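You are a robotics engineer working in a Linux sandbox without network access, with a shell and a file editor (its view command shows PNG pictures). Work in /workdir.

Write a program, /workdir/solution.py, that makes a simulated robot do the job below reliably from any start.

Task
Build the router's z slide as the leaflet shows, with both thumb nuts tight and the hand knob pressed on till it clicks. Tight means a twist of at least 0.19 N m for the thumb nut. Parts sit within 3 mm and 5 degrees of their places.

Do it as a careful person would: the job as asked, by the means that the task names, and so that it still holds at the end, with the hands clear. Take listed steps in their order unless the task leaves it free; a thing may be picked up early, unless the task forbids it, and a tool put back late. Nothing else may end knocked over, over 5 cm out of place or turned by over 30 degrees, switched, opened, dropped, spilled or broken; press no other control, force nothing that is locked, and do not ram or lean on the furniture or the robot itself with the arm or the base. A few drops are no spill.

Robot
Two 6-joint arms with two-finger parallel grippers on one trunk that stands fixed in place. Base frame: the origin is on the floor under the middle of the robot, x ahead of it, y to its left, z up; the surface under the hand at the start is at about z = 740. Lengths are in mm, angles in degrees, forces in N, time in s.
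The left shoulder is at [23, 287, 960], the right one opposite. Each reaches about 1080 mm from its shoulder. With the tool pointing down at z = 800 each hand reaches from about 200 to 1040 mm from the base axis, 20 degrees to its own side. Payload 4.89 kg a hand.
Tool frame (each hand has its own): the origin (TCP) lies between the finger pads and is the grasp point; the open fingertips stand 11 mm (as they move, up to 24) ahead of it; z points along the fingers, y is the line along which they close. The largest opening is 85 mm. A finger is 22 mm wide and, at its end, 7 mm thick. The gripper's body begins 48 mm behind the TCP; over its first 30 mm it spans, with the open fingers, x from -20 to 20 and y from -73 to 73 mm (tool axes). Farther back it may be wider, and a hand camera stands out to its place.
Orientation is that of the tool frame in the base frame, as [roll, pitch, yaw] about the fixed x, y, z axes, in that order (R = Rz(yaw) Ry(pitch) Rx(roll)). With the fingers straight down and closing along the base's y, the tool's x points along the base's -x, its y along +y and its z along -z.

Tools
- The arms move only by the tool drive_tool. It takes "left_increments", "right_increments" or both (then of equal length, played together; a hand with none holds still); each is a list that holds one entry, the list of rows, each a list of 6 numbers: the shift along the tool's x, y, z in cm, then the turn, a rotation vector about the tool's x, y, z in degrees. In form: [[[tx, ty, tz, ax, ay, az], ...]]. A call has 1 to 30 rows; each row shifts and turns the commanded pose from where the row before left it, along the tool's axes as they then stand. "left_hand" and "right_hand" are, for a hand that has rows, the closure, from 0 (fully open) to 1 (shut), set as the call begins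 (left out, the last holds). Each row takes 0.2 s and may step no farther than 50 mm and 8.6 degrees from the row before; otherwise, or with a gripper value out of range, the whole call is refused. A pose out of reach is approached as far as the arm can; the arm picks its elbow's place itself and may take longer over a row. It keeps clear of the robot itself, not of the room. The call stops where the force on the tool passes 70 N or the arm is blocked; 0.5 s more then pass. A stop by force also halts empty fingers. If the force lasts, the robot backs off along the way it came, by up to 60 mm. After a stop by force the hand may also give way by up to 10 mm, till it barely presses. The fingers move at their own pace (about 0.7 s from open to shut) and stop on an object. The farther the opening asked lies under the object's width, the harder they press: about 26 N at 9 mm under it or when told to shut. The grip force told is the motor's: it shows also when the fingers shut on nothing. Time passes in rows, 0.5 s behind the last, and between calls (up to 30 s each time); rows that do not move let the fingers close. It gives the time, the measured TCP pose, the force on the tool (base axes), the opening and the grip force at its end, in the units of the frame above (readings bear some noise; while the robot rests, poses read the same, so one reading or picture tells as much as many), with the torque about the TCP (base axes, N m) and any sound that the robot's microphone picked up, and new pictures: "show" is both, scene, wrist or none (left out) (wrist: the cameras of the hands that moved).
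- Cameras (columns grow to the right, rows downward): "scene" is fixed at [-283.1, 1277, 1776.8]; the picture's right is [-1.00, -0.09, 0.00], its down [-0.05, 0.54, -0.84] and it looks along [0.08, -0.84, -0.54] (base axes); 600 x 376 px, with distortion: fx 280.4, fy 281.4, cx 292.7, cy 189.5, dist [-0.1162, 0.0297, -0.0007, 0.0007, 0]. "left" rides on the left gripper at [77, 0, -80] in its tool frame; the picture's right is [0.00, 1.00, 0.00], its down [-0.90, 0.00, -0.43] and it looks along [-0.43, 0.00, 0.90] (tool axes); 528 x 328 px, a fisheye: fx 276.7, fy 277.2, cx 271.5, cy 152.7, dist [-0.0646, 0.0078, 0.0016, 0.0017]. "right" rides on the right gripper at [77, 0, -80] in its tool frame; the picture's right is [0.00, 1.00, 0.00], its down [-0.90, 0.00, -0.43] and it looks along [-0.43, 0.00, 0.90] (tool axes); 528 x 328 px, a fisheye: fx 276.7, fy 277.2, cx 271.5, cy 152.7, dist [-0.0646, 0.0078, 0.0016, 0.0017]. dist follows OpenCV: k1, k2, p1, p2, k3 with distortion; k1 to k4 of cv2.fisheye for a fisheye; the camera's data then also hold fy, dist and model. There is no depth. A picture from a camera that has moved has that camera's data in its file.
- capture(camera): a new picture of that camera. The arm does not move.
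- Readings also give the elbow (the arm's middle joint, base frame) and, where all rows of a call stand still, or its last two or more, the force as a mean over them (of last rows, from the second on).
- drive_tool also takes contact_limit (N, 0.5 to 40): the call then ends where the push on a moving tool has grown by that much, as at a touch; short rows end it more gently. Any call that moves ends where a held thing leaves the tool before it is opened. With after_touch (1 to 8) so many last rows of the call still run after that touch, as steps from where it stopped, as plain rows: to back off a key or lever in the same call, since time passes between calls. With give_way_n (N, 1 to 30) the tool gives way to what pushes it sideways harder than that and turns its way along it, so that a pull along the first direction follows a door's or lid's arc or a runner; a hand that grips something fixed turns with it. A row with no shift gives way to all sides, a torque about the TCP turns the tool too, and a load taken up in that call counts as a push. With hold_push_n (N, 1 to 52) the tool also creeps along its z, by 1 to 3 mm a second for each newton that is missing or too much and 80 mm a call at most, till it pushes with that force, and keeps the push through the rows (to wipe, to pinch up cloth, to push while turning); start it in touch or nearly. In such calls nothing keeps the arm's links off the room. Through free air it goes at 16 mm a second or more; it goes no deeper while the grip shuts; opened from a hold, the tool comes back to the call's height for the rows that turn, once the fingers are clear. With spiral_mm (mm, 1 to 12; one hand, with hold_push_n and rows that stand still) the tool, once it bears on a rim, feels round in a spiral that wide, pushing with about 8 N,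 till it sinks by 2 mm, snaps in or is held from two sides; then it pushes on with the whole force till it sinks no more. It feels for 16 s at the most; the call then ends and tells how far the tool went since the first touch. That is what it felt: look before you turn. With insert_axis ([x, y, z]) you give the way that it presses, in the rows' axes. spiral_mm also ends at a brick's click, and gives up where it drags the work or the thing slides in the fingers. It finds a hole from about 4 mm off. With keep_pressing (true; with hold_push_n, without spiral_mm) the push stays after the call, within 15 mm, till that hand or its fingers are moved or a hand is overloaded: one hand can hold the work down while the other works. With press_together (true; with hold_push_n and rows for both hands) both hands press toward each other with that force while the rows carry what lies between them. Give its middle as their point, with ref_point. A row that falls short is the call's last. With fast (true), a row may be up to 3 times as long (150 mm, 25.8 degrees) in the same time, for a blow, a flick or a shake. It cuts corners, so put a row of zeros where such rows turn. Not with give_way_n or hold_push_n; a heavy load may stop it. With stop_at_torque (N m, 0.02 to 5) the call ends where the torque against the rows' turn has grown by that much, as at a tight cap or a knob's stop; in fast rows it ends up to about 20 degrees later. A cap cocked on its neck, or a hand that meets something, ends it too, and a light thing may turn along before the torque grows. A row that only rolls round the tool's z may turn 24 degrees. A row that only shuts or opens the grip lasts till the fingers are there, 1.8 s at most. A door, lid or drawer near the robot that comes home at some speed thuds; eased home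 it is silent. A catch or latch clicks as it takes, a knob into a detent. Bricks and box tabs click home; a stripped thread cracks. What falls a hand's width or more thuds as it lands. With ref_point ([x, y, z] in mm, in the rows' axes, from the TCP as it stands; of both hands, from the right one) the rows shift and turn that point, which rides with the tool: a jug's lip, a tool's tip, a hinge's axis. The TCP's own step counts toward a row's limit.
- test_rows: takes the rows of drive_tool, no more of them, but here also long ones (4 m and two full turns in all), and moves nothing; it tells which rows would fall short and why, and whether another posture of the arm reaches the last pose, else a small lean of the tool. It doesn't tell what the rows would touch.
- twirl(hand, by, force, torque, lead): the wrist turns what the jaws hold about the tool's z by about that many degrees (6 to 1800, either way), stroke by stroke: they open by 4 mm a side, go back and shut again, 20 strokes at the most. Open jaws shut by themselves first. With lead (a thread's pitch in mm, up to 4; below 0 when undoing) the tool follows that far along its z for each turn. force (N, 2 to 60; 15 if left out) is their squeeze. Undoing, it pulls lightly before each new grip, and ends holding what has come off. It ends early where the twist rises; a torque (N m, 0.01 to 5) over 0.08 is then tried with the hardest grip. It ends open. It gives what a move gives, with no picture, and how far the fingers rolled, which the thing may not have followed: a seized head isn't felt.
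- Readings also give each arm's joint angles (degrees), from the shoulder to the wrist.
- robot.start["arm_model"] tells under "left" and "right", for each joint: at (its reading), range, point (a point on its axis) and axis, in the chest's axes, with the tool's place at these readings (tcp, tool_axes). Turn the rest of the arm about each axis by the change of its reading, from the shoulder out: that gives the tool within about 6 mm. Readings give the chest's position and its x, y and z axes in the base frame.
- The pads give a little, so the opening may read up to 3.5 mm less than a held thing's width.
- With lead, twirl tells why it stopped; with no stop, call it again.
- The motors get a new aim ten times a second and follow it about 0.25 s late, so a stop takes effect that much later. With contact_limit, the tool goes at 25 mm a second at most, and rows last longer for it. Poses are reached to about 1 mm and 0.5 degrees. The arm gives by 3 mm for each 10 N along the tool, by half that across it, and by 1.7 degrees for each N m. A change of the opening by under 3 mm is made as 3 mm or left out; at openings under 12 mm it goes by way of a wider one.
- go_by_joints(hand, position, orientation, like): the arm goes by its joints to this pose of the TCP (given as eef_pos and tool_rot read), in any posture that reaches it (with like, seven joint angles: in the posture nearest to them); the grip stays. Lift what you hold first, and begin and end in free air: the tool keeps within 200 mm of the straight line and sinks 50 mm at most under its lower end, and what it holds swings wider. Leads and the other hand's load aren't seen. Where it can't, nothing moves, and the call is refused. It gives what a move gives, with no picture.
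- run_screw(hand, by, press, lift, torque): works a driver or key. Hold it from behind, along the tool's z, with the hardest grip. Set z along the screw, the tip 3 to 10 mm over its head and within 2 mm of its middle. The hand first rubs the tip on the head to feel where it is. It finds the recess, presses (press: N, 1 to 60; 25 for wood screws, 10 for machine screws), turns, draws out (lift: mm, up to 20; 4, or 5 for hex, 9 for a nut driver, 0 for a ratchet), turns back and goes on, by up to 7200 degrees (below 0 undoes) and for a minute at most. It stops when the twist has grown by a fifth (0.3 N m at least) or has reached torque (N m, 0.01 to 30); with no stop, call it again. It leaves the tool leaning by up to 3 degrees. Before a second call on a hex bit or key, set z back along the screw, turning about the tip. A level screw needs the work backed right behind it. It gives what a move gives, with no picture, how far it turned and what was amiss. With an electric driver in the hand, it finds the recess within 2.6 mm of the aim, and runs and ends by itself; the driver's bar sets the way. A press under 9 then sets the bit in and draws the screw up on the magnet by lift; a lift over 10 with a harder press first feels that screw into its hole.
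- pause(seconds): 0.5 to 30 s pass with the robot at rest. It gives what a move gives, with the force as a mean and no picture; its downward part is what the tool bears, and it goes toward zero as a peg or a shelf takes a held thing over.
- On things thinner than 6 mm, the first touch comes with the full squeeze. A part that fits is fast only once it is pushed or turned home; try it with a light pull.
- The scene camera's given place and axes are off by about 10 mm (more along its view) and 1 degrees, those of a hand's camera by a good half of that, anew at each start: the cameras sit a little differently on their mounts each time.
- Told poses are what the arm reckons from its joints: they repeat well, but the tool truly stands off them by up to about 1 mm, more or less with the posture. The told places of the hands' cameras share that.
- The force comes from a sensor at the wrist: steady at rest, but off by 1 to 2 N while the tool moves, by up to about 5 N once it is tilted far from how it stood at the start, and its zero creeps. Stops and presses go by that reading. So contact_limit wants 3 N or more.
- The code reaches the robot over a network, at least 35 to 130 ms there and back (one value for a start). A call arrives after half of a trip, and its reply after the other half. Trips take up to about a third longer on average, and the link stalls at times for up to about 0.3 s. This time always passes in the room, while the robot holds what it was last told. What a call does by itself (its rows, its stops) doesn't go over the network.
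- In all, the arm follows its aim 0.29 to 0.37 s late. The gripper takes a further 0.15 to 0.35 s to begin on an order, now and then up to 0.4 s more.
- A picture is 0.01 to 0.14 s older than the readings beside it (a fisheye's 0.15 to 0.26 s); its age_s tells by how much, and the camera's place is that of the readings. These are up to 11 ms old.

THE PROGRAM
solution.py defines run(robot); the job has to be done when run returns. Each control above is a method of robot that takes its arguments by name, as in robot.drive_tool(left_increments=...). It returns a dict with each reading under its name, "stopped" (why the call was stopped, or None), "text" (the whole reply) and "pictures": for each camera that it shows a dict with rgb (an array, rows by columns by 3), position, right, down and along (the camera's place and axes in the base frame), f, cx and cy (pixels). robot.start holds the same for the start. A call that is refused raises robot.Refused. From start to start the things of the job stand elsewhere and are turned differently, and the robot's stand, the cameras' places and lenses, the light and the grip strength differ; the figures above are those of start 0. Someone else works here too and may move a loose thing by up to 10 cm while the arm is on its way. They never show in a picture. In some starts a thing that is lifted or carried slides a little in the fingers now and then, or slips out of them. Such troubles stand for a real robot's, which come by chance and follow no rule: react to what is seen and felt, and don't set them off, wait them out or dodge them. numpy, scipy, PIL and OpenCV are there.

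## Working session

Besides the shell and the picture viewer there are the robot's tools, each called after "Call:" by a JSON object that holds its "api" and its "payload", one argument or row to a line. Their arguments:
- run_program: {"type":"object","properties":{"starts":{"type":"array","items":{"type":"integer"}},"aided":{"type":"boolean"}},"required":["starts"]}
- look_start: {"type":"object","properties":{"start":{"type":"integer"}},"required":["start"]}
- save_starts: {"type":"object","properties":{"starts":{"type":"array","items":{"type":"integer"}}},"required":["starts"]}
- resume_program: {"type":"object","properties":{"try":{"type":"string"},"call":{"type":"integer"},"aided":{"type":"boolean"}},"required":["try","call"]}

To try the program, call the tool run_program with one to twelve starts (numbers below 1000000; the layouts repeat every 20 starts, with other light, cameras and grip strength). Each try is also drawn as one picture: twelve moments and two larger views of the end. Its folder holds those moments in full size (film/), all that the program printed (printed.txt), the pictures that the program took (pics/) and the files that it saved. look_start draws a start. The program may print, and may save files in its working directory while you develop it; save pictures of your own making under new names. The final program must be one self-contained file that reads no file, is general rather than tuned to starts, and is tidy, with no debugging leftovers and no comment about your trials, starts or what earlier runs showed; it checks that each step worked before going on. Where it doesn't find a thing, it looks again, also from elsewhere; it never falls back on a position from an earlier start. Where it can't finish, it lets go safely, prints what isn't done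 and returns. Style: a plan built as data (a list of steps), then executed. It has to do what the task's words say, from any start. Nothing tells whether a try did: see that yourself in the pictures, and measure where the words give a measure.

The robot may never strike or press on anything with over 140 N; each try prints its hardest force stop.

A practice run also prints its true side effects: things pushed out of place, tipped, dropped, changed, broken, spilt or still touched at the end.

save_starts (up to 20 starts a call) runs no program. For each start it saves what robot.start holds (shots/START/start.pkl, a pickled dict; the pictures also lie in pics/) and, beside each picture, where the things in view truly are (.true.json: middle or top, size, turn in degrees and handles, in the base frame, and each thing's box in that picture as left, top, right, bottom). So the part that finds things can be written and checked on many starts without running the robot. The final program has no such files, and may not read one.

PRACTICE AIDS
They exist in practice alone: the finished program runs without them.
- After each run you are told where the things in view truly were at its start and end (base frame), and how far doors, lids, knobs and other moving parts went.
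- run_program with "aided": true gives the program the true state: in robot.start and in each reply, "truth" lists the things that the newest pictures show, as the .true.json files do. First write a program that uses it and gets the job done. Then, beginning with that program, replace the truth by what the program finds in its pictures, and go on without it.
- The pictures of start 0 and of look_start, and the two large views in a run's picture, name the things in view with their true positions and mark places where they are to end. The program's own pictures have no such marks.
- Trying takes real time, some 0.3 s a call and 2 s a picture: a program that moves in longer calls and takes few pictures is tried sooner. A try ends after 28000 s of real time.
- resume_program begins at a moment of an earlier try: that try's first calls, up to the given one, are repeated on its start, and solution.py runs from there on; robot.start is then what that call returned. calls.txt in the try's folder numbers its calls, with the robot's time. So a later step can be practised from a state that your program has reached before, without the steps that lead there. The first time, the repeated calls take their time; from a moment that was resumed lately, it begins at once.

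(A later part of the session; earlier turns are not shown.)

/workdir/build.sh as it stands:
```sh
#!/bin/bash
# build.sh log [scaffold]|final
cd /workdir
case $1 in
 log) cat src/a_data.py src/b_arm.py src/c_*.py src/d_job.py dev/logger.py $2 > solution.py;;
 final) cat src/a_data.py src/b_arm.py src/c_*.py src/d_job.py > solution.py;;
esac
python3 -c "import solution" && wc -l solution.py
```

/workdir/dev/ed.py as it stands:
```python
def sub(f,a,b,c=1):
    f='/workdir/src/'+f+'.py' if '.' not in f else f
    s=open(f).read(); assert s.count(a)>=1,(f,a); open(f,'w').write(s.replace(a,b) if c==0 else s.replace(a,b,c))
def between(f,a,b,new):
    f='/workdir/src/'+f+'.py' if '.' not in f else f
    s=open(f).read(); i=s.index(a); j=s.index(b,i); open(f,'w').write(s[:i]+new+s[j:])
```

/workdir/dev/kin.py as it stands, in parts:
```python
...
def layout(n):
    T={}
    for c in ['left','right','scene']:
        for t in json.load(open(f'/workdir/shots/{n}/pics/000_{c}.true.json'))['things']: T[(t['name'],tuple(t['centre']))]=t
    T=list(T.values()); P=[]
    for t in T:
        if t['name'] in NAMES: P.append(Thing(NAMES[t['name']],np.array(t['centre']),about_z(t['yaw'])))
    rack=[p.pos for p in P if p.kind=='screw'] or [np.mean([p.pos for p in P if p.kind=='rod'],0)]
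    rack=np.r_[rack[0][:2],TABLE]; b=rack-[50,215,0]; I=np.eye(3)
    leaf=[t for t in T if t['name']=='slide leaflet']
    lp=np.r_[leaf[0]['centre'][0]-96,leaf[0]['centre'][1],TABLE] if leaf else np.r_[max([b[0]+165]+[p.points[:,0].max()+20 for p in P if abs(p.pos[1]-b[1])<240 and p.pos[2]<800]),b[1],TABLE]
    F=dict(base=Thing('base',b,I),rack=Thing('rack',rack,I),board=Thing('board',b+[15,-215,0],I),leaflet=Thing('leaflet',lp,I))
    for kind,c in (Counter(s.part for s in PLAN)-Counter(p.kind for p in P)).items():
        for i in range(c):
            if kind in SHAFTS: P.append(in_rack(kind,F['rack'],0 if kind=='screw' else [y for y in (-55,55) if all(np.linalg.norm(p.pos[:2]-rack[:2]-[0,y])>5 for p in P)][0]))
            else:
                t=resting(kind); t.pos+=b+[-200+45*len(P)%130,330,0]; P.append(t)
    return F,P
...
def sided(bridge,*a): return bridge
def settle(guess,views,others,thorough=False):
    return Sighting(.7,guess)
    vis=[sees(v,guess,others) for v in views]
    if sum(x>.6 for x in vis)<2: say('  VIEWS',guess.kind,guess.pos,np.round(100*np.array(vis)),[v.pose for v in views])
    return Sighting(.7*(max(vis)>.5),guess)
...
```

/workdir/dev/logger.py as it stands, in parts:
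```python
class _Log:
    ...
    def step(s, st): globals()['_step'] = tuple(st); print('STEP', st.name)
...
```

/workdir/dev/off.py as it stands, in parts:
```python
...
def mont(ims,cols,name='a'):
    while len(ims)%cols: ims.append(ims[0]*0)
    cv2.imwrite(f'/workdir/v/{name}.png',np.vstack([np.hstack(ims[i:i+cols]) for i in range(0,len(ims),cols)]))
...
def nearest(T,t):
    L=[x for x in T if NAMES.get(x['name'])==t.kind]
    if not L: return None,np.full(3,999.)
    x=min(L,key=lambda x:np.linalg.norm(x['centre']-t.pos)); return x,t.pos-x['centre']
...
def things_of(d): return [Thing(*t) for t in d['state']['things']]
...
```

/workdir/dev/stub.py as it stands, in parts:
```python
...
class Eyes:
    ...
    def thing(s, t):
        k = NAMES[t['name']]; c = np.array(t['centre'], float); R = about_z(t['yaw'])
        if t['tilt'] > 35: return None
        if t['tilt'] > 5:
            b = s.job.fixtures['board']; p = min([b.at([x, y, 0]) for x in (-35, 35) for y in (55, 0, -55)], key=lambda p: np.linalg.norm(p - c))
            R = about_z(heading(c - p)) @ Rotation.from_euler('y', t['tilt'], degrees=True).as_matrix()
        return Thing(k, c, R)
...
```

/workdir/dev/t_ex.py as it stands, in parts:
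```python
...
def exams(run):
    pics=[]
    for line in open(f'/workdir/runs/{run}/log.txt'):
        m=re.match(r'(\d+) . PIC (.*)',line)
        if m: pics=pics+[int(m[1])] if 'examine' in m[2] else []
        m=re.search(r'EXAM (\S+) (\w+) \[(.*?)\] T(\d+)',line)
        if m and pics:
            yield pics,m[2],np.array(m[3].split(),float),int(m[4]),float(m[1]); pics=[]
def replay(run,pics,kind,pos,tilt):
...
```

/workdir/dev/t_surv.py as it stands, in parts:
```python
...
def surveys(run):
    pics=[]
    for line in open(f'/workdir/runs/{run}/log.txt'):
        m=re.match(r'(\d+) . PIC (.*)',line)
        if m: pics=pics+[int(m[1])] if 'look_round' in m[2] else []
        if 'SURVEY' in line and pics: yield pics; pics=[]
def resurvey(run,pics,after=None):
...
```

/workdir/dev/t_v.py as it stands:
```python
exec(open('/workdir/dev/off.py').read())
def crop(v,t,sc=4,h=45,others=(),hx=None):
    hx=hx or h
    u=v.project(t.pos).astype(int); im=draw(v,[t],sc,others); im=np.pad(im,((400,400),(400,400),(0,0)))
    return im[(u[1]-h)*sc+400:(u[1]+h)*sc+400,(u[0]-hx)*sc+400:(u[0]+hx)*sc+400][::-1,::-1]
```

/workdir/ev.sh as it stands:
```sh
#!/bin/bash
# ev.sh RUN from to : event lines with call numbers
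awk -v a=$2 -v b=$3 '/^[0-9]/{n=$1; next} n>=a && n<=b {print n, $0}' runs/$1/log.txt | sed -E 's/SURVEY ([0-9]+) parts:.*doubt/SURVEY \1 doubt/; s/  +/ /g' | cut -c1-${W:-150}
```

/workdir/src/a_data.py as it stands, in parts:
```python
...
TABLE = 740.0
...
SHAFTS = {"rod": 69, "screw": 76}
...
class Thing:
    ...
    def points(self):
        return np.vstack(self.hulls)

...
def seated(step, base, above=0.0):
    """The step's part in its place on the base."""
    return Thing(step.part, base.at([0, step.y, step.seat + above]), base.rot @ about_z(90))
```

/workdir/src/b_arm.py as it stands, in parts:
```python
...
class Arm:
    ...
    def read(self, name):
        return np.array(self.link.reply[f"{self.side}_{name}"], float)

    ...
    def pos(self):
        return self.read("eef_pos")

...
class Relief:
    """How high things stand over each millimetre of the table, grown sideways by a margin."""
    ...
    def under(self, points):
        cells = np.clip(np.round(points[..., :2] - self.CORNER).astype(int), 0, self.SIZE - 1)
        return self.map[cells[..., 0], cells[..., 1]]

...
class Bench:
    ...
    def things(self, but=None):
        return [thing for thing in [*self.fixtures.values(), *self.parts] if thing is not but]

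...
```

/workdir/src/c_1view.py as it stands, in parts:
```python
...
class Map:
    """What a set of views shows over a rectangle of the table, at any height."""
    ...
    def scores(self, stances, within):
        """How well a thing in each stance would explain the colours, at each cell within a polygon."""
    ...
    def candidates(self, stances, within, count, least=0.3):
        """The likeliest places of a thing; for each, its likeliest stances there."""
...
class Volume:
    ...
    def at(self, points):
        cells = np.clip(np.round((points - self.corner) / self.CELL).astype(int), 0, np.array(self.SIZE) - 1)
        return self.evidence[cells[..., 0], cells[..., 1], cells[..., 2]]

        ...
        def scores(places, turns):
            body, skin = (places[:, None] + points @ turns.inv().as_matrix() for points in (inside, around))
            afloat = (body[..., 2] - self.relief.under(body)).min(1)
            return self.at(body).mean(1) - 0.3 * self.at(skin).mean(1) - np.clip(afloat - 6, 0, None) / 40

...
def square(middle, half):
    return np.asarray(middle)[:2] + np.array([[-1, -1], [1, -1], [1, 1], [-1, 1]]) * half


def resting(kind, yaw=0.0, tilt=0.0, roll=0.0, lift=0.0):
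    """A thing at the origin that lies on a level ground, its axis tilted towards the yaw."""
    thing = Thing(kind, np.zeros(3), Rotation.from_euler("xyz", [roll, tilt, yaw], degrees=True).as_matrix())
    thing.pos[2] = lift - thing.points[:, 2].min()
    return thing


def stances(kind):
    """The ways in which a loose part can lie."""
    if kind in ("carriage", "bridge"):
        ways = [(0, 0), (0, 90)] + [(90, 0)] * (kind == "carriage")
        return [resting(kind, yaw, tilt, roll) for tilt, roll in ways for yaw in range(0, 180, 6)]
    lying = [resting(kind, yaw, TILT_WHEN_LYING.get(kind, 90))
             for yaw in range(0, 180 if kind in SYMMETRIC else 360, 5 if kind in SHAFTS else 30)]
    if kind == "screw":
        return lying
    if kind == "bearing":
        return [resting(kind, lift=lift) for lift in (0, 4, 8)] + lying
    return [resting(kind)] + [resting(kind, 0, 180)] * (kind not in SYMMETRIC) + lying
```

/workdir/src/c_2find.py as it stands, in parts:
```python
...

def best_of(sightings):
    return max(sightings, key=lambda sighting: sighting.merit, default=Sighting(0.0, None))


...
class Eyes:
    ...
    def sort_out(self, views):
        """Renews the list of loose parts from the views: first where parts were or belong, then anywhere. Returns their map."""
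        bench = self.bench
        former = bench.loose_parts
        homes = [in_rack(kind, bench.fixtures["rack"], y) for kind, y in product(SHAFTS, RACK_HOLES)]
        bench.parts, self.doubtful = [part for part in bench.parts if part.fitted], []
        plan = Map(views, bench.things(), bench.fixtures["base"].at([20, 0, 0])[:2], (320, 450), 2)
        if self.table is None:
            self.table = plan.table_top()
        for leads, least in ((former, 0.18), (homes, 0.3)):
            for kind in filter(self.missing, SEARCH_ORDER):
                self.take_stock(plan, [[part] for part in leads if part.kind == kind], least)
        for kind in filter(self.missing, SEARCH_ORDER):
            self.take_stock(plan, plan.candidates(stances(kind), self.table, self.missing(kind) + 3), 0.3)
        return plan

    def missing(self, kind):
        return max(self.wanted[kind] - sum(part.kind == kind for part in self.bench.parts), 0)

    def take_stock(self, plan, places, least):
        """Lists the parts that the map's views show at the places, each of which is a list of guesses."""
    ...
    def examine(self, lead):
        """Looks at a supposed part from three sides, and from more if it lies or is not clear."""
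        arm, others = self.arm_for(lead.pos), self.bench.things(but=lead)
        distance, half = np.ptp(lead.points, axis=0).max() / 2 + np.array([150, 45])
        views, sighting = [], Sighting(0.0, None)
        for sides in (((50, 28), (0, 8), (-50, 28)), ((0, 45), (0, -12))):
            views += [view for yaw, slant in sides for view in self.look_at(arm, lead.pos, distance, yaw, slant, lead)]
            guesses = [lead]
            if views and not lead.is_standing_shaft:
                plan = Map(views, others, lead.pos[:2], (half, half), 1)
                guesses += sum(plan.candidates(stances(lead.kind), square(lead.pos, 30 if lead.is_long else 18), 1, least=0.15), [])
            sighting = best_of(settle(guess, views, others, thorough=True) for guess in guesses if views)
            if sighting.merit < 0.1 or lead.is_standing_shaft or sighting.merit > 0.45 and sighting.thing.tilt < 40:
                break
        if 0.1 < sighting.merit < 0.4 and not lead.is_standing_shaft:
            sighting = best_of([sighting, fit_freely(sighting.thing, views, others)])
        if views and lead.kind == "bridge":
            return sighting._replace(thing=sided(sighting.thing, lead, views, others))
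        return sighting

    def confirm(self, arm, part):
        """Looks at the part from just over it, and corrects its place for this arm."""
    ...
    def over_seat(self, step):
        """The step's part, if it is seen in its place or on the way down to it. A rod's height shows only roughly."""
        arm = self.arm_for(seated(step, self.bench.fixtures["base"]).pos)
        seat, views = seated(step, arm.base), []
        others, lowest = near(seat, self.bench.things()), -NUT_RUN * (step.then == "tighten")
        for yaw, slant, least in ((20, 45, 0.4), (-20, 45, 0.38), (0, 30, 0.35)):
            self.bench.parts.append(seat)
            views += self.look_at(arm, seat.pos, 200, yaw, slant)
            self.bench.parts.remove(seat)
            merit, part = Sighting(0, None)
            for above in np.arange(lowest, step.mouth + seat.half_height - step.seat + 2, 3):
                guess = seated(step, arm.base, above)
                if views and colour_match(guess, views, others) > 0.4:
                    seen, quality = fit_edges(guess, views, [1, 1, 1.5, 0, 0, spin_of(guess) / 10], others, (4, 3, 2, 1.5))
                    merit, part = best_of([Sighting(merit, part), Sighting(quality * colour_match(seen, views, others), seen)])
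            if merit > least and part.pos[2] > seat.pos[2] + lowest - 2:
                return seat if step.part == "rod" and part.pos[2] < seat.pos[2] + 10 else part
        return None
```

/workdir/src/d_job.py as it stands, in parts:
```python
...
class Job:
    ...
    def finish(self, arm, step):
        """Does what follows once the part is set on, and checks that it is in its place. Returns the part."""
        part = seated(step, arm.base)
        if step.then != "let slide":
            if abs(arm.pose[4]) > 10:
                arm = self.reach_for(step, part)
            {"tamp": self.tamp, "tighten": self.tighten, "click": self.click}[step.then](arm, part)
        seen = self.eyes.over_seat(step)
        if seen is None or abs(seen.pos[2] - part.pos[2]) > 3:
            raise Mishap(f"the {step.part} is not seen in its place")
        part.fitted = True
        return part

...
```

View /workdir/v/a.png

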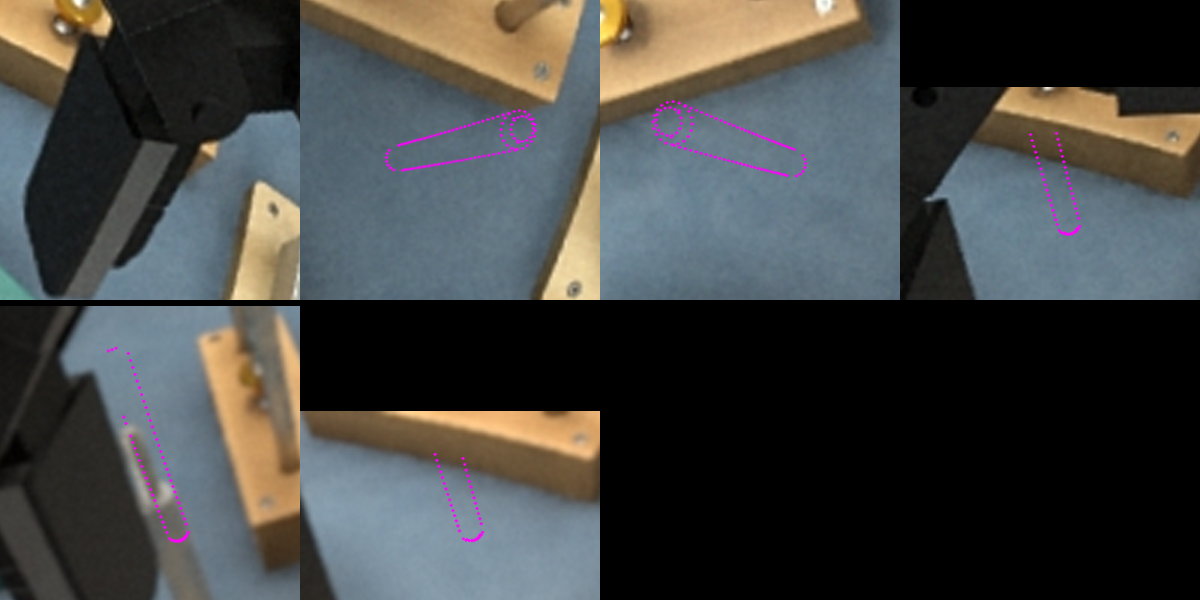

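```bash
cd /workdir/dev; export OMP_NUM_THREADS=1; python3 - <<'E'
exec(open('/workdir/dev/t_surv.py').read().split("if __name__")[0])
run='034_start95'; S=list(surveys(run))
for i in (2,4,6):
    e,V,TR=resurvey(run,S[i])
    b=e.bench
    b.parts=[p for p in b.parts if np.linalg.norm(p.pos-[737,274,801])>12]
    plan = Map(V, b.things(), b.fixtures["base"].at([20, 0, 0])[:2], (320, 450), 2)
    sc=plan.scores([resting('rod')],e.table)[0]
    near_=np.linalg.norm(plan.grid-[737,274],axis=2)<8
    print(S[i][-1],'true score',sc[near_].max(),'max',sc.max(), 'ground',plan.ground[near_].max())
    t=Thing('rod',np.array([737,274,801.]),np.eye(3))
    print(settle(t,V,b.things()).merit)
    for c in plan.candidates(stances('rod'),e.table,6,least=0.1):
        s=best_of(settle(g,V,b.things()) for g in c)
        print([ (g.pos.round().tolist(),round(g.tilt)) for g in c][:2],round(s.merit,2))
    print([(t.kind,t.pos.round().tolist()) for t in b.things() if t.kind=='leaflet'])
E
```

```text
223 true score 0.37518406 max 0.4882091 ground 740.0
0.6186053030423851
[([1054.0, 329.0, 801.0], 0)] 0.14
[([1052.0, 363.0, 801.0], 0)] 0.12
[([1026.0, 533.0, 801.0], 0)] 0.19
[([1026.0, 367.0, 801.0], 0)] 0.13
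[([738.0, 275.0, 801.0], 0)] 0.62
[([516.0, 275.0, 801.0], 0)] 0.18
[('leaflet', [906.0, 40.0, 740.0])]
269 true score 0.4666655 max 0.60241926 ground 740.0
0.5682035959695019
[([514.0, -119.0, 801.0], 0)] 0.12
[([1024.0, 479.0, 801.0], 0)] 0.09
[([946.0, -235.0, 801.0], 0)] 0.14
[([1020.0, 441.0, 801.0], 0)] 0.12
[([738.0, 275.0, 801.0], 0)] 0.57
[([1022.0, -269.0, 801.0], 0)] 0.19
[('leaflet', [906.0, 40.0, 740.0])]
323 true score 0.2762517 max 0.518328 ground 740.0
0.6569176944858331
[([998.0, -219.0, 801.0], 0)] 0.07
[([1012.0, -235.0, 801.0], 0)] 0.07
[([1006.0, 331.0, 801.0], 0)] 0.08
[([908.0, 541.0, 801.0], 0)] 0.13
[([1006.0, 307.0, 801.0], 0), ([994.0, 303.0, 745.0], 90)] 0.26
[([996.0, -235.0, 801.0], 0)] 0.11
[('leaflet', [906.0, 40.0, 740.0])]
```

```bash
cd /workdir; PYTHONPATH=dev python3 - <<'E'
from ed import *
sub('c_1view','''    if kind == "screw":
        return lying''','''    if kind in SHAFTS:
        return lying''')
sub('c_2find','''self.missing(kind) + 3), 0.3)
        return plan''','''self.missing(kind) + 3), 0.3)
        if self.missing("rod"):
            on_its_way = square((bench.fixtures["base"].pos + bench.fixtures["rack"].pos) / 2, 170)
            self.take_stock(plan, plan.candidates([resting("rod")], on_its_way, 4, least=0.2), 0.35)
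        return plan''')
E
cd dev; export OMP_NUM_THREADS=1; (K=rod python3 t_ex.py 034_start95 > /tmp/a.txt &  N="2 3 4 6 8" python3 t_surv.py 034_start95; wait); cat /tmp/a.txt; cd ..; ./ev.sh 034_start98 560 700 | cut -c1-170 | head -40
```

```text
034_start95 223 15 parts; wrong:; doubt  2s 261 MB
034_start95 244 15 parts; wrong:; doubt  2s 338 MB
034_start95 269 15 parts; wrong:; doubt  2s 344 MB
034_start95 323 15 parts; wrong:; doubt  2s 372 MB
034_start95 376 14 parts; wrong:; doubt rod[795,371,809] rod[860,246,801] rod[934,341,801] 2s 373 MB
18 exams 0 listed 0.2 s each
563 ok EXAM 0.70 bearing [ 782.9 -187.3 751.5] T0/0 err [ 0.9 -0.3 -0.5]
563 ok MOVE right pick [ 783 -187 773 90 0] a 0 w 22.0 place [795 -1 900 90 0] cost 12
567 ok CONF q 0.83 shift [-0. 0.3 0. ] bearing [ 782.8 -187.1 751.5] T0/0 err [ 0.8 -0.1 -0.5]
573 DROP [792. -48. 910.] off 47
573 upper bearing: dropped on purpose
581 SEAT 0.00 dz None None
598 ok SURVEY 15 doubt 
604 ok EXAM 0.54 bearing [790.3 -48.1 887.5] T0/0 err [-1.7 -0.1 3.5]
604 ok MOVE right pick [790 -48 909 90 0] a 0 w 22.0 place [795 -1 900 90 0] cost 12
608 ok CONF q 0.41 shift [ 0.4 -1.1 -0. ] bearing [790.7 -49.2 887.5] T0/0 err [-1.3 -1.2 3.5]
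611 upper bearing: the jaws do not hold the bearing
620 SEAT 0.00 dz None None
638 ok SURVEY 15 doubt 
644 ok EXAM 0.51 bearing [789.4 -48.2 887.5] T0/0 err [-1.6 -1.2 3.5]
644 ok MOVE left pick [789 -48 909 -45 0] a 0 w 22.0 place [796 0 900 -68 0] cost 12
646 ok CONF q 0.58 shift [1.3 0.4 0. ] bearing [790.7 -47.7 887.5] T0/0 err [-0.3 -0.7 3.5]
649 upper bearing: the jaws do not hold the bearing
659 SEAT 0.00 dz None None
676 ok SURVEY 15 doubt 
682 ok EXAM 0.48 bearing [790.5 -46.4 887.5] T0/0 err [-0.5 -0.4 3.5]
682 ok MOVE left pick [791 -46 909 -68 0] a 0 w 22.0 place [796 0 900 -68 0] cost 12
684 ok CONF q 0.55 shift [ 1.5 -0.9 0. ] bearing [792. -47.3 887.5] T0/0 err [ 1. -1.3 3.5]
687 upper bearing: the jaws do not hold the bearing
697 SEAT 0.00 dz None None
```

```bash
cd /workdir/dev; export OMP_NUM_THREADS=1; python3 - <<'E'
exec(open('/workdir/dev/t_ex.py').read().split("if __name__")[0])
run='034_start98'
for pics,kind,pos,tilt,old in exams(run):
    if kind=='bearing' and 590<pics[-1]<650:
        (m,t),V,TR=replay(run,pics,kind,pos,tilt); x,e=nearest(TR,t); print(pics,m,t.pos,e,x['tilt'])
        T=[o for o in things_of(V[0].d) if np.linalg.norm(o.pos-t.pos)>12]
        plan = Map(V, T, t.pos[:2], (56, 56), 1)
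        for c in plan.candidates(stances('bearing'), square(t.pos,18), 1, least=0.15):
            for g in c:
                s=settle(g,V,T,True); print('  ',g.pos.round(1),round(g.tilt),'->',round(s.merit,2),s.thing.pos.round(1),round(s.thing.tilt))
        g=Thing('bearing',np.array(x['centre'],float),np.eye(3)); s=settle(g,V,T,True); print('true',s.merit,s.thing.pos)
        if pics[-1]==604: mont([crop(v,t,6,28,T) for v in V]+[crop(v,s.thing,6,28,T) for v in V],3)
E
```

```text
[600, 602, 604] 0.5385659048817045 [790.27 -48.1  887.5 ] [-1.73 -0.1   3.5 ] 0
   [790.3 -48.1 887.5] 0 -> 0.54 [790.3 -48.1 887.5] 0
   [792.3 -48.1 883.5] 0 -> 0.45 [792.8 -47.5 883.5] 0
   [789.3 -48.1 891.5] 0 -> 0.47 [789.5 -47.8 889.5] 4
   [788.3 -52.1 891. ] 90 -> 0.18 [788.6 -52.2 891. ] 90
true 0.463691830161303 [792.52 -47.52 883.99]
[640, 642, 644] 0.5052309234405681 [789.36 -48.17 887.51] [-1.64 -1.17  3.51] 0
   [789.4 -48.2 887.5] 0 -> 0.51 [789.3 -48.2 887.5] 0
   [791.4 -47.2 883.5] 0 -> 0.45 [791.8 -47.2 883.5] 0
   [788.4 -47.2 891.5] 0 -> 0.37 [788.  -47.4 891.5] 0
   [794.4 -50.2 891. ] 90 -> 0.24 [793.9 -48.8 891. ] 90
true 0.4213107263725757 [790.53 -46.59 884.01]
```

View /workdir/v/a.png

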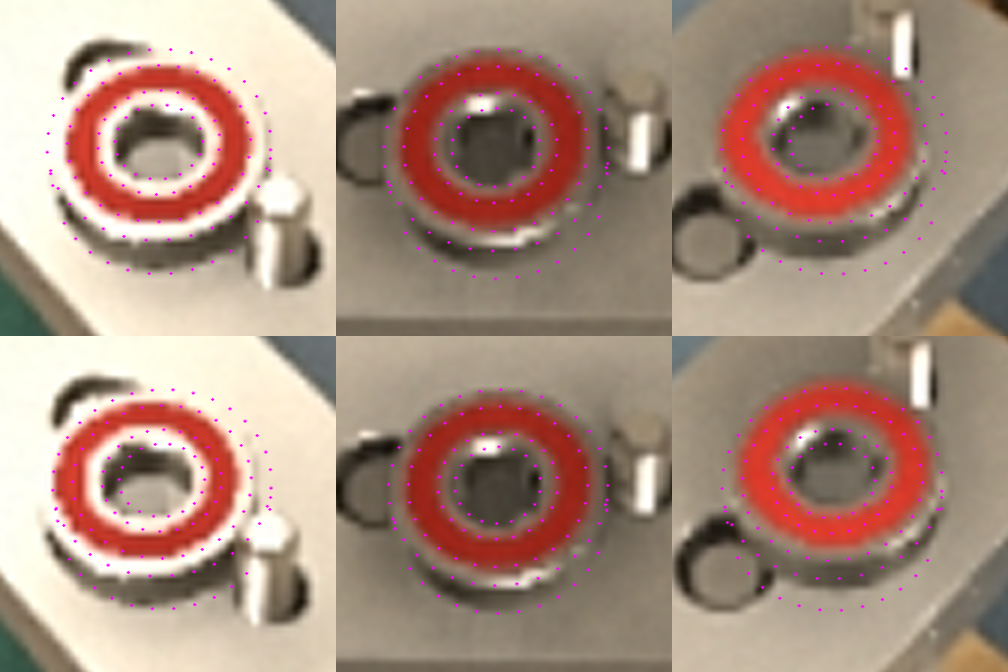

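```bash
cd /workdir; cat src/b_arm.py
```

```text
# ---------------------------------------------------------------- the arms

STILL = [[0.0] * 6]


def tip_ahead(opening):
    """How far the fingertips stand ahead of the TCP."""
    return np.sqrt(57.5 ** 2 - (opening / 2 - 5.5) ** 2) - 33.6


@lru_cache(maxsize=64)
def hand_cloud(opening):
    """Points on the fingers, gripper body, wrist, cable box and camera, in the tool frame."""
    tip, pad = tip_ahead(opening), opening / 2
    cuts = [(tip, 11, pad, pad + 6.5), (tip - 6, 8, pad, pad + 12.5), (tip - 35, 14, pad, pad + 15),
            (tip - 39, 14, pad, pad + 30), (tip - 48, 19.5, pad, pad + 37), (tip - 59, 19.5, pad, pad + 44), (-48, 20, 0, 73)]
    points = []
    for z, half_x, inner, outer in cuts:
        outer = min(outer, 73)
        xs = np.linspace(-half_x, half_x, int(half_x / 1.5) + 2)
        ys = np.linspace(inner, outer, int((outer - inner) / 3) + 2)
        points += [(x, side * y, z) for x, y, side in product(xs, ys, (-1, 1))]
    for z, radius in ((-92, 26), (-94, 32), (-96, 39), (-168, 48), (-195, 70)):
        points += list(outline(disc(2 * radius, z, z), 48)[:48])
    points += product(np.linspace(-57, -24, 10), np.linspace(-18, 18, 10), (-81, -123))
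    for along, y, back in product(np.linspace(-42, 16, 13), np.linspace(-21, 21, 9), (4, 28)):
        points.append(CAMERA_AT + along * np.array([0.9, 0, 0.43]) + back * np.array([0.43, 0, -0.9]) + [0, y, 0])
    return np.array(points)


def between(start, end, step, turn=8.0):
    """Poses that lead from start (left out) to end in small steps."""
    change = end - start
    count = max(np.linalg.norm(change[:3]) / step, np.linalg.norm(change[3:]) / turn, 1)
    return list(np.linspace(start, end, int(np.ceil(count)) + 1)[1:])


class Link:
    """Passes calls on to the robot, and keeps its newest readings and what it has heard."""

    def __init__(self, robot):
        self.robot, self.reply, self.heard = robot, robot.start, ""

    def call(self, control, **arguments):
        try:
            self.reply = getattr(self.robot, control)(**arguments)
        except self.robot.Refused as refusal:
            raise Mishap(f"a call was refused: {refusal}") from refusal
        self.heard += " ".join(line for line in self.reply["text"].splitlines() if "heard" in line)
        return self.reply


class Arm:
    """One arm. It keeps track of the pose that the robot has been commanded to."""

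    def __init__(self, link, side):
        self.link, self.side = link, side
        self.sign = 1 if side == "left" else -1
        self.home = np.array([420.0, 470 * self.sign, 1020, 0, 0])
        self.mount = np.zeros(6)
        self.skyline = Relief([], 0)
        self.base = None
        self.held = None
        self.take_measured_pose()

    def read(self, name):
        return np.array(self.link.reply[f"{self.side}_{name}"], float)

    @property
    def pos(self):
        return self.read("eef_pos")

    @property
    def rot(self):
        return Rotation.from_euler("xyz", self.read("tool_rot"), degrees=True).as_matrix()

    @property
    def opening(self):
        return float(self.read("grip_width"))

    @property
    def is_home(self):
        return np.abs(self.pose - self.home).max() < 5

    @property
    def fingers(self):
        pad, tip = self.opening / 2, tip_ahead(self.opening)
        return [Thing("finger", np.array([0, side * pad, tip]), about_z(90 - 90 * side)).carried_by(self.pos, self.rot)
                for side in (1, -1)]

    def take_measured_pose(self):
        self.aim_pos, self.aim_rot, self.readings = self.pos, self.rot, 1
        yaw = heading(self.aim_rot[:, 1]) - 90
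        shoulder, *_, wrist = self.read("joint angles")
        yaw += 360 * np.round((self.sign * (wrist - shoulder) - yaw) / 360)
        ahead = self.aim_rot[:, 2] @ about_z(yaw)
        self.pose = np.r_[self.aim_pos, yaw, np.degrees(np.arctan2(ahead[0], -ahead[2]))]

    def blend_measured_pose(self):
        """Averages out the error in what the commanded pose is thought to be."""
        self.readings = min(self.readings + 1, 5)
        turn = Rotation.from_matrix(self.aim_rot.T @ self.rot).as_rotvec() / self.readings
        self.aim_pos = self.aim_pos + (self.pos - self.aim_pos) / self.readings
        self.aim_rot = self.aim_rot @ Rotation.from_rotvec(turn).as_matrix()

    def reaches(self, pose):
        """Whether the pose lies well within the arm's range, with its wrist clear of tall things and the parked arm."""
        axes, shoulder = tool_axes(*pose[3:]), np.array([60, 420 * self.sign, 960])
        wrist = pose[:3] - 242 * axes[:, 2] - shoulder
        radius = np.hypot(*wrist[:2])
        if radius < 280 or wrist[0] < 170 or np.hypot(max(wrist[0] - 360, 0), wrist[1] + 890 * self.sign) < 240:
            return False
        swing = heading(wrist) + self.sign * np.degrees(np.arcsin(134 / radius))
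        outward, across, _ = about_z(swing).T
        link = np.cross(axes[:, 2], across)
        if np.linalg.norm(link) < 0.45:
            return False
        link /= np.linalg.norm(link)
        end = wrist - 100 * link
        joints = np.array([wrist, end, end + 70 * self.sign * across, end + 140 * self.sign * across]) + shoulder
        return (np.hypot(end @ outward, end[2]) < 808 and axes[:, 0] @ link < 0.97 and abs(pose[3] - swing) < 170
                and (joints[:, 2] > np.maximum(self.skyline.under(joints) + 50, TABLE + 110)).all())

    def follows(self, path):
        """Whether the path keeps low, and the arm reaches all along it. Where it stands, it does."""
        away = np.abs(path - self.pose).max(1) > 15
        return path[:, 2].max() < max(self.pose[2] + 1, TABLE + 440) and all(map(self.reaches, path[away][::-1]))

    def drive(self, rows, opening=None, **options):
        options[f"{self.side}_increments"] = [rows]
        if opening is not None:
            options[f"{self.side}_hand"] = float(np.clip(1 - opening / 85, 0, 1))
        return self.link.call("drive_tool", **options)

    def set_opening(self, opening):
        for _ in range(3):
            if not self.drive(STILL, opening)["stopped"]:
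                break
            self.take_measured_pose()

    def move(self, *poses, step=35.0, free=True, **options):
        """Goes through the poses. Returns False where a contact_limit ended the move."""
        path = [self.pose]
        for pose in poses:
            path += between(path[-1], pose, step)
        while len(path) > 1:
            leg, path = path[1:29], path[28:]
            rows, pos, rot = [], self.aim_pos, self.aim_rot
            for pose in leg:
                axes = tool_axes(*pose[3:])
                turn = Rotation.from_matrix(rot.T @ axes).as_rotvec(degrees=True)
                rows.append(np.r_[(pose[:3] - pos) @ rot / 10, turn].tolist())
                pos, rot = pose[:3], axes
            reply = self.drive(rows + STILL, **options)
            if reply["stopped"] and "as much as was asked" in reply["stopped"]:
                self.rest_on_line(leg[-1])
                return False
            if reply["stopped"] or "out of reach" in reply["text"]:
                self.take_measured_pose()
                raise Mishap((reply["stopped"] or "a pose was out of reach").split(";")[0])
            self.pose, self.aim_pos, self.aim_rot = leg[-1], pos, rot
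        if free:
            self.blend_measured_pose()
        return True

    def rest_on_line(self, goal):
        """After a touch the commanded pose lies on the way to the goal, as far as the tool got."""
        way = goal - self.pose
        share = (self.pos - self.pose[:3]) @ way[:3] / max(way[:3] @ way[:3], 1e-6)
        self.pose = self.pose + np.clip(share, -0.2, 1) * way
        self.aim_pos, self.aim_rot = self.pose[:3], tool_axes(*self.pose[3:])

    def feel_down(self, z, limit=6.0, step=1.5):
        """Sinks to the height z. Returns False if something is met before."""
        return self.move(raised(self.pose, z - self.pose[2]), step=step, free=False, contact_limit=limit)

    def rise(self, by, **options):
        self.move(raised(self.pose, by), step=15, free=False, **options)

    def look(self):
        return View(self.link.robot.capture(camera=self.side)["pictures"][self.side], self)


# ---------------------------------------------------------------- room to move

class Relief:
    """How high things stand over each millimetre of the table, grown sideways by a margin."""

    CORNER, SIZE = np.array([100, -800]), np.array([1300, 1700])

    def __init__(self, things, margin):
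        self.map = np.full(self.SIZE, TABLE, np.float32)
        hulls = [hull for thing in things for hull in thing.hulls]
        for hull in sorted(hulls, key=lambda points: points[:, 2].max()):
            corners = cv2.convexHull(np.round((hull[:, :2] - self.CORNER)[:, ::-1] * 16).astype(np.int32))
            top = float(hull[:, 2].max())
            cv2.fillConvexPoly(self.map, corners, top, shift=4)
            if margin:
                cv2.polylines(self.map, [corners], True, top, 2 * margin, shift=4)

    def under(self, points):
        cells = np.clip(np.round(points[..., :2] - self.CORNER).astype(int), 0, self.SIZE - 1)
        return self.map[cells[..., 0], cells[..., 1]]

    def floor(self, pose, cloud):
        """The height down to which the TCP can sink at this pose before the cloud touches."""
        points = cloud @ tool_axes(*pose[3:]).T
        return float((self.under(points[:, :2] + pose[:2]) - points[:, 2]).max())


class Room:
    """Tells where a hand has room among some things."""

    def __init__(self, things):
        self.reliefs = {margin: Relief(things, margin) for margin in (1, 2, 3, 5, 8, 14)}

    def floor(self, pose, cloud, margin=2):
        return self.reliefs[margin].floor(pose, cloud) + 1

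    def clearance(self, pose, cloud):
        """The widest margin that the hand keeps when it comes straight down to the pose."""
        best = 0
        for margin in (1, 2, 3, 5, 8):
            if self.floor(pose, cloud, margin) > pose[2] + 0.1:
                break
            best = margin
        return best

    def route(self, arm, start, goal, cloud, cruise=0):
        """A short and low way from right over the start to right over the goal, or None."""
        vias = [goal + [x, y, 0, 0, 0] for x, y in product((-220, -90, 0, 70), (-200, -110, 0, 110, 200))]
        for margin, least in ((14, cruise), (14, 0), (8, 0)):
            paths = [self.path_through([start, goal], cloud, margin, least)]
            if not arm.follows(paths[0]) or arm.held and paths[0][:, 2].max() > max(start[2], goal[2]) + 25:
                paths += [self.path_through([start, via, goal], cloud, margin, least) for via in vias]
            for path in sorted(paths, key=lambda path: 12 * len(path) + 4 * path[:, 2].max() + 2 * path[:, 2].mean()):
                if arm.follows(path):
                    return path
        return None

    def path_through(self, stops, cloud, margin, least):
        """Level steps through the stops, lifted over what stands in the way, without dips."""
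        path = np.array([stops[0]] + [pose for a, b in zip(stops, stops[1:])
                                      for pose in between(a, np.r_[b[:2], a[2], b[3:]], 12, 5)])
        heights = ndimage.maximum_filter1d([max(self.floor(pose, cloud, margin) + margin, least) for pose in path], 3)
        heights[[0, -1]] = np.maximum(heights[[0, -1]], [stops[0][2], stops[-1][2]])
        path[:, 2] = np.minimum(np.maximum.accumulate(heights), np.maximum.accumulate(heights[::-1])[::-1])
        return path


class Bench:
    """The two arms, what is known to stand on the table, and the ways among it."""

    def __init__(self, robot):
        self.link = Link(robot)
        self.arms = [Arm(self.link, "left"), Arm(self.link, "right")]
        self.fixtures, self.parts, self.unsure = {}, [], []

    @property
    def loose_parts(self):
        return [part for part in self.parts if not part.fitted]

    def things(self, but=None):
        return [thing for thing in [*self.fixtures.values(), *self.parts] if thing is not but]

    def other(self, arm):
        return self.arms[arm is self.arms[0]]

    def room_for(self, arm):
        other = self.other(arm)
        busy = [Thing("hand", other.pos, other.rot), other.held.carried_by(other.pos, other.rot)] if other.held else []
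        return Room(self.things() + self.unsure + busy)

    def travel(self, arm, goal, opening=None):
        """Takes the hand, and what it holds, over everything to the goal. An idle other arm makes room."""
        if not self.other(arm).held:
            self.park(self.other(arm))
        self.go(arm, goal, opening)

    def way(self, arm, goal, opening=None):
        cloud = np.vstack([hand_cloud(arm.opening), arm.held.points if arm.held else hand_cloud(opening or arm.opening)])
        cruise = 0 if arm.held else min(max(arm.pose[2], goal[2]), TABLE + 190)
        return self.room_for(arm).route(arm, arm.pose, goal, cloud, cruise)

    def go(self, arm, goal, opening=None):
        path = self.way(arm, goal, opening)
        if path is None:
            raise Mishap("no way was found for the hand")
        if path[0, 2] > arm.pose[2] + 1:
            arm.rise(path[0, 2] - arm.pose[2])
        arm.move(*(path[1:] if arm.held else [*path[1:-1:2], path[-1]]), opening=opening)
        if arm.pose[2] > goal[2] + 0.5:
            arm.move(goal, step=12)

    def park(self, arm):
        if not arm.is_home:
            self.go(arm, arm.home)
```

```bash
cd /workdir; grep -h "SEAT" runs/034_start98/log.txt | cut -c1-120 | head -20; cat dev/margins.py | head -40; python3 dev/margins.py 033 025 034 2>&1 | tail -40
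```

```text
  ok SEAT 0.64 dz 0.1 bearing [795.2  -0.7 772.6] T0/0 err [ 0.2 -0.7 -0.4]
  ok SEAT 0.66 dz 1.5 bearing [795.1   0.1 774. ] T0/0 err [0.1 0.1 1. ]
  ok SEAT 0.65 dz 1.9 rod [796.  -34.5 817. ] T0/0 err [ 1.  -0.5  0. ]
  ok SEAT 0.63 dz 2.3 rod [796.2  33.5 817. ] T0/0 err [ 1.2 -0.5 -0. ]
  SEAT 0.28 dz 100.0 None
  ok SEAT 0.38 dz 99.2 buffer [795.  -34.4 878.2] T0/22 err [-0.  -1.4  0.2]
  ok SEAT 0.67 dz 0.4 buffer [796.  -33.4 779.4] T0/0 err [1.  0.6 0.4]
  ok SEAT 0.64 dz 1.1 buffer [794.8  33.3 780.1] T0/0 err [-0.2 -0.7  1.1]
  ok SEAT 0.53 dz 1.8 carriage [797.3  -0.4 799.8] T0/3 err [-0.7 -0.4  1.8]
  ok SEAT 0.73 dz 3.0 bush [795.5 -33.  805.5] T0/1 err [-0.5  0.   1.5]
  ok SEAT 0.74 dz 2.0 bush [795.2  35.1 804.5] T0/0 err [0.2 0.1 1.5]
  SEAT 0.00 dz None None
  ok SEAT 0.74 dz -0.2 screw [796.4   0.7 836.8] T0/0 err [ 1.4  0.7 -0.2]
  ok SEAT 0.78 dz 1.3 bridge [795.8  -0.3 874.3] T0/0 err [-0.2  0.7  1.3]
  SEAT 0.00 dz None None
  SEAT 0.00 dz None None
  SEAT 0.00 dz None None
  SEAT 0.00 dz None None
  SEAT 0.00 dz None None
  SEAT 0.00 dz None None
import re,sys,glob,collections,numpy as np
D=collections.defaultdict(list)
for p in sys.argv[1:]:
    for f in glob.glob(f'/workdir/runs/{p}*/log.txt'):
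        for l in open(f):
            m=re.search(r'(SEAT|EXAM|CONF q) (0\.\d+) .*?([a-z]+) \[[^]]*\] T\d+/\d+ err \[(.*)\]',l)
            if m and np.abs(np.array(m[4].split(),float)).max()<8: D[m[1][:4],m[3]].append(float(m[2]))
for w in ('EXAM','CONF','SEAT'): print(w,' | '.join(f"{k[1]} {min(v):.2f} {np.percentile(v,10):.2f} {np.median(v):.2f}" for k,v in sorted(D.items()) if k[0]==w))
EXAM bearing 0.47 0.54 0.73 | bridge 0.33 0.57 0.78 | buffer 0.13 0.17 0.26 | bush 0.53 0.60 0.70 | carriage 0.50 0.57 0.61 | knob 0.44 0.55 0.58 | nut 0.30 0.63 0.76 | rod 0.22 0.23 0.60 | screw 0.35 0.42 0.53 | spacer 0.59 0.66 0.71
CONF bearing 0.39 0.58 0.74 | bridge 0.57 0.73 0.84 | buffer 0.45 0.65 0.73 | bush 0.53 0.63 0.72 | carriage 0.55 0.60 0.65 | knob 0.41 0.48 0.53 | nut 0.50 0.70 0.76 | rod 0.46 0.64 0.68 | screw 0.49 0.53 0.63 | spacer 0.66 0.68 0.73
SEAT bearing 0.56 0.60 0.64 | bridge 0.68 0.71 0.77 | buffer 0.38 0.48 0.58 | bush 0.63 0.73 0.77 | carriage 0.53 0.60 0.64 | knob 0.46 0.48 0.49 | nut 0.62 0.68 0.74 | rod 0.56 0.60 0.65 | screw 0.52 0.54 0.71 | spacer 0.45 0.47 0.57
```

```bash
cd /workdir; grep -H "EXAM 0\.[0-3][0-9] buffer" runs/03[34]_start*/log.txt runs/025*/log.txt | cut -d: -f1 | sort | uniq -c; python3 dev/margins.py 033 025; for r in runs/033_start* runs/025_start*; do grep -h "ok SEAT" $r/log.txt | awk '{printf "%s ", $5}'; echo; done
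```

```text
     74 runs/025_start60/log.txt
EXAM bearing 0.58 0.65 0.74 | bridge 0.69 0.74 0.82 | buffer 0.13 0.17 0.24 | bush 0.53 0.59 0.70 | carriage 0.57 0.57 0.61 | knob 0.53 0.55 0.60 | nut 0.60 0.70 0.78 | rod 0.54 0.56 0.62 | screw 0.35 0.39 0.52 | spacer 0.59 0.65 0.71
CONF bearing 0.40 0.64 0.77 | bridge 0.76 0.81 0.87 | buffer 0.59 0.65 0.73 | bush 0.54 0.63 0.70 | carriage 0.55 0.60 0.66 | knob 0.41 0.48 0.53 | nut 0.68 0.72 0.76 | rod 0.46 0.64 0.68 | screw 0.50 0.58 0.64 | spacer 0.66 0.69 0.73
SEAT bearing 0.56 0.60 0.64 | bridge 0.68 0.71 0.77 | buffer 0.43 0.48 0.58 | bush 0.63 0.73 0.78 | carriage 0.57 0.62 0.64 | knob 0.48 0.48 0.49 | nut 0.62 0.67 0.73 | rod 0.56 0.60 0.65 | screw 0.52 0.54 0.66 | spacer 0.45 0.46 0.55
1.6 2.0 2.2 0.4 0.1 0.1 1.1 1.4 -0.2 0.8 2.6 -5.7 -4.4 1.4 -0.0 
0.3 0.3 0.2 0.0 -0.5 -0.3 0.7 0.5 -0.7 0.3 1.4 -5.7 -5.8 1.0 -0.6 
1.6 1.5 0.6 0.4 0.6 -0.4 0.7 0.8 -0.2 0.6 0.1 -5.5 -5.2 -0.1 -0.4 
1.6 0.6 0.5 0.1 0.0 0.9 1.8 0.8 -0.7 0.1 1.5 -5.5 -5.4 0.2 -0.6 
0.4 0.2 1.0 -0.2 -0.3 -0.9 0.7 0.3 -0.9 0.4 1.7 -5.7 -5.7 -0.6 -0.2 
-0.1 0.5 1.1 -0.3 -0.1 -0.0 0.2 0.5 -0.6 0.5 -0.0 -6.3 -4.5 -0.6 -1.0 
-0.2 0.9 0.0 0.1 -0.5 -0.3 0.6 0.5 -0.3 0.0 -0.7 -6.2 -5.7 0.1 -0.7 
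0.0 0.6 1.2 0.1 -0.3 -0.1 0.9 0.7 -0.3 0.6 -0.1 -5.9 -5.1 -0.4 -0.4 
1.0 0.4 0.6 -0.4 
0.3 0.4 1.7 0.2 -0.7 0.5 0.2 -0.3 -0.5 0.4 0.1 -6.2 -5.6 -0.8 1.6 
0.1 -0.0 0.3 -0.5 -0.2 -0.7 1.5 1.3 -0.6 -0.1 1.2 -6.1 -6.1 -0.3 -0.5 
1.1 0.6 0.3 -0.3 0.0 0.2 0.8 1.0 -0.1 0.5 1.4 -6.2 -5.4 0.3 -0.3 
0.3 1.3 1.2 0.1 0.1 -0.3 0.8 1.7 0.0 0.3 0.5 -5.3 -5.3 0.3 -0.3 
-0.1 4.1 0.7 -0.7 -0.0 0.3 1.2 0.7 -0.4 0.4 0.7 -6.5 -5.1 -0.8 -0.4 
1.6 1.8 1.7 -0.0 -0.0 0.3 0.7 1.9 -0.0 0.4 2.1 -6.3 -5.4 -0.0 -0.4 
1.6 0.6 0.3 0.0 -0.0 0.1 1.1 0.5 -0.0 0.4 0.6 -5.6 -5.7 1.2 -0.2 
```

```bash
cd /workdir; PYTHONPATH=dev python3 - <<'E'
from ed import *
sub('c_2find','''def best_of(sightings):''','''def grounded(part, others):
    """The part, let down if it seems to hover level just over the base or the slide."""
    ground = np.median(Relief(others, 0).under(part.points))
    gap = part.points[:, 2].min() - ground
    is_hovering = ground > TABLE + 10 and part.tilt < 8 and 0 < gap < 7
    return Thing(part.kind, part.pos - [0, 0, gap * is_hovering], part.rot)


def best_of(sightings):''')
sub('c_2find','''            return sighting._replace(thing=sided(sighting.thing, lead, views, others))
''','''            return sighting._replace(thing=sided(sighting.thing, lead, views, others))
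        if views and lead.kind == "bearing":
            return sighting._replace(thing=grounded(sighting.thing, others))
''')
sub('c_2find','''part.pos[2] > seat.pos[2] + lowest - 2:''','''part.pos[2] > seat.pos[2] + lowest - 3:''')
sub('d_job','''        if seen is None or abs(seen.pos[2] - part.pos[2]) > 3:''','''        if seen is None or abs(seen.pos[2] - part.pos[2]) > (5 if is_felt else 3):''')
sub('d_job','''        part = seated(step, arm.base)
        if step.then != "let slide":''','''        part, is_felt = seated(step, arm.base), step.then != "let slide"
        if is_felt:''')
E
cat res.sh; cat dev/s_resume.py 2>/dev/null | head -40; ./ev.sh 034_start97 1 2000 | grep -v " ok " | cut -c1-150 | head -60
```

```text
#!/bin/bash
cd /workdir; python3 dev/mkres.py $1 $2 ${3:-1} && ./build.sh log /tmp/res.py
43 STEP lower bearing
62 DROP [625. 14. 801.] off 78
62 lower bearing: dropped on purpose
73 SEAT 0.00 dz None None
128 STEP first guide rod
162 STEP second guide rod
195 STEP first buffer
220 WORK True calls 2 left -39.6
225 STEP second buffer
252 WORK True calls 2 left -38.9
259 STEP carriage
283 WORK True calls 3 left -9.4
287 STEP first bush
313 WORK True calls 3 left -14.7
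323 STEP second bush
350 HELD [-2.5 0.3 0.8] m 0.57 bush [695.7 80.2 908.1] T1/0 err [ 0.7 -1.8 -0.9]
354 WORK True calls 3 left -15.5
363 STEP lead screw
379 DROP [757. 134. 857.] off 105
379 lead screw: dropped on purpose
388 SEAT 0.00 dz None None
405 MISSING 1
424 MISSING 1
451 HELD [1.2 0.8 1.3] m 0.52 screw [697.9 47.8 905.6] T0/0 err [ 0.9 -0.2 -1.4]
454 WORK True calls 2 left -5.2
468 STEP top bridge
486 DROP [660. 105. 927.] off 67
486 top bridge: dropped on purpose
494 SEAT 0.11 dz 39.6 None
521 NO MOVE
538 EXAM 0.20 bridge [1010.2 -356.7 761.8] T85/0 err [ 389.2 -457.7 14.8]
547 EXAM 0.02 bridge [ 474.1 -326.9 762.7] T116/0 err [-146.9 -427.9 15.7]
563 EXAM 0.16 bridge [624.7 167.3 747. ] T180/0 err [ 3.7 66.3 0. ]
563 NO MOVE
568 SHOVE bridge calls 5
595 NO MOVE
612 EXAM 0.11 bridge [621.9 101.3 747.1] T180/0 err [ 6.9 76.3 0.1]
612 NO MOVE
617 SHOVE bridge calls 5
635 MISSING -1
650 EXAM 0.33 bridge [612. -2.9 747. ] T180/0 err [1. 6.1 0. ]
660 EXAM 0.01 bridge [1034.7 -330.7 760. ] T90/0 err [ 423.7 -321.7 13. ]
675 EXAM 0.33 bridge [ 977.7 -346.9 759.3] T87/0 err [ 366.7 -337.9 12.3]
702 NO MOVE
719 EXAM 0.21 bridge [ 995.1 -355.6 769.4] T91/0 err [ 384.1 -346.6 22.4]
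735 EXAM 0.17 bridge [605. -77. 748.] T179/0 err [ -6. -68. 1.]
735 NO MOVE
742 SHOVE bridge calls 7
781 top bridge: no bridge was found that a hand can take
789 SEAT 0.11 dz 38.8 None
833 WORK True calls 2 left -3.9
842 STEP upper bearing
860 DROP [695. 42. 923.] off 7
860 upper bearing: dropped on purpose
868 SEAT 0.00 dz None None
915 STEP first thumb nut
934 DROP [736. -12. 911.] off 41
934 first thumb nut: dropped on purpose
942 SEAT 0.00 dz None None
1000 STEP second thumb nut
```

```bash
cd /workdir; ./ev.sh 034_start97 486 840 | cut -c1-150 | head -50; cat dev/t_ch.py
```

```text
486 DROP [660. 105. 927.] off 67
486 top bridge: dropped on purpose
494 SEAT 0.11 dz 39.6 None
511 ok SURVEY 15 doubt bridge bridge bridge
521 ok EXAM 0.79 bridge [621.4 99.8 747. ] T0/0 err [ 0.4 -1.2 0. ]
521 NO MOVE
538 EXAM 0.20 bridge [1010.2 -356.7 761.8] T85/0 err [ 389.2 -457.7 14.8]
547 EXAM 0.02 bridge [ 474.1 -326.9 762.7] T116/0 err [-146.9 -427.9 15.7]
563 EXAM 0.16 bridge [624.7 167.3 747. ] T180/0 err [ 3.7 66.3 0. ]
563 NO MOVE
568 SHOVE bridge calls 5
586 ok SURVEY 15 doubt bridge
595 ok EXAM 0.75 bridge [615.7 24.6 747.1] T0/0 err [ 0.7 -0.4 0.1]
595 NO MOVE
612 EXAM 0.11 bridge [621.9 101.3 747.1] T180/0 err [ 6.9 76.3 0.1]
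612 NO MOVE
617 SHOVE bridge calls 5
635 ok SURVEY 16 doubt bridge
635 MISSING -1
650 EXAM 0.33 bridge [612. -2.9 747. ] T180/0 err [1. 6.1 0. ]
660 EXAM 0.01 bridge [1034.7 -330.7 760. ] T90/0 err [ 423.7 -321.7 13. ]
675 EXAM 0.33 bridge [ 977.7 -346.9 759.3] T87/0 err [ 366.7 -337.9 12.3]
693 ok SURVEY 15 doubt bridge bridge
702 ok EXAM 0.79 bridge [611.7 -10.8 747.1] T0/0 err [ 0.7 -1.8 0.1]
702 NO MOVE
719 EXAM 0.21 bridge [ 995.1 -355.6 769.4] T91/0 err [ 384.1 -346.6 22.4]
735 EXAM 0.17 bridge [605. -77. 748.] T179/0 err [ -6. -68. 1.]
735 NO MOVE
742 SHOVE bridge calls 7
760 ok SURVEY 15 doubt 
781 ok SURVEY 15 doubt 
781 top bridge: no bridge was found that a hand can take
789 SEAT 0.11 dz 38.8 None
808 ok SURVEY 15 doubt bridge
817 ok EXAM 0.75 bridge [606.7 -44.8 747. ] T0/0 err [ 0.7 -0.8 0. ]
817 ok MOVE right pick [607 -45 765 83 0] a 0 w 40 place [695 49 891 90 0] cost 12
820 ok CONF q 0.77 shift [0.1 0.1 0. ] bridge [606.8 -44.7 747. ] T0/0 err [ 0.8 -0.7 0. ]
830 ok HELD [-0.5 -0.2 -0.1] m 0.67 bridge [696.1 49.8 926.2] T0/0 err [ 1.1 -0.2 0.2]
833 WORK True calls 2 left -3.9
839 ok PRESS bridge 0.5
# helpers: a Job from a logged picture's state
exec(open('/workdir/dev/t_v.py').read()); exec(compile(open('/workdir/src/d_job.py').read(),'d_job','exec'))
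def job_at(run,n):
    d=load(f'/workdir/runs/{run}/p{n}.pkl')
    class R: start=d['read']
    j=Job(R); T=things_of(d); b=j.bench
    b.fixtures={t.kind:t for t in T if t.kind in (*FIXTURES,'leaflet')}; b.parts=[t for t in T if t.kind not in b.fixtures]
    for a in b.arms:
        a.base=Thing('base',d['state']['arms'][a.side]['base'],b.fixtures['base'].rot); a.pose=a.home.copy()
        a.skyline=Relief([*b.fixtures.values(),heap_on(a.base)]+[in_rack('screw',b.fixtures['rack'],y) for y in RACK_HOLES],45)
    return j,d
def show(m): return m and f"{m.arm.side} pick {m.grasp.pose.round()} a {m.grasp.aside} w {m.grasp.width} place {m.place.round()} final {m.final} cost {m.cost:.0f}"
```

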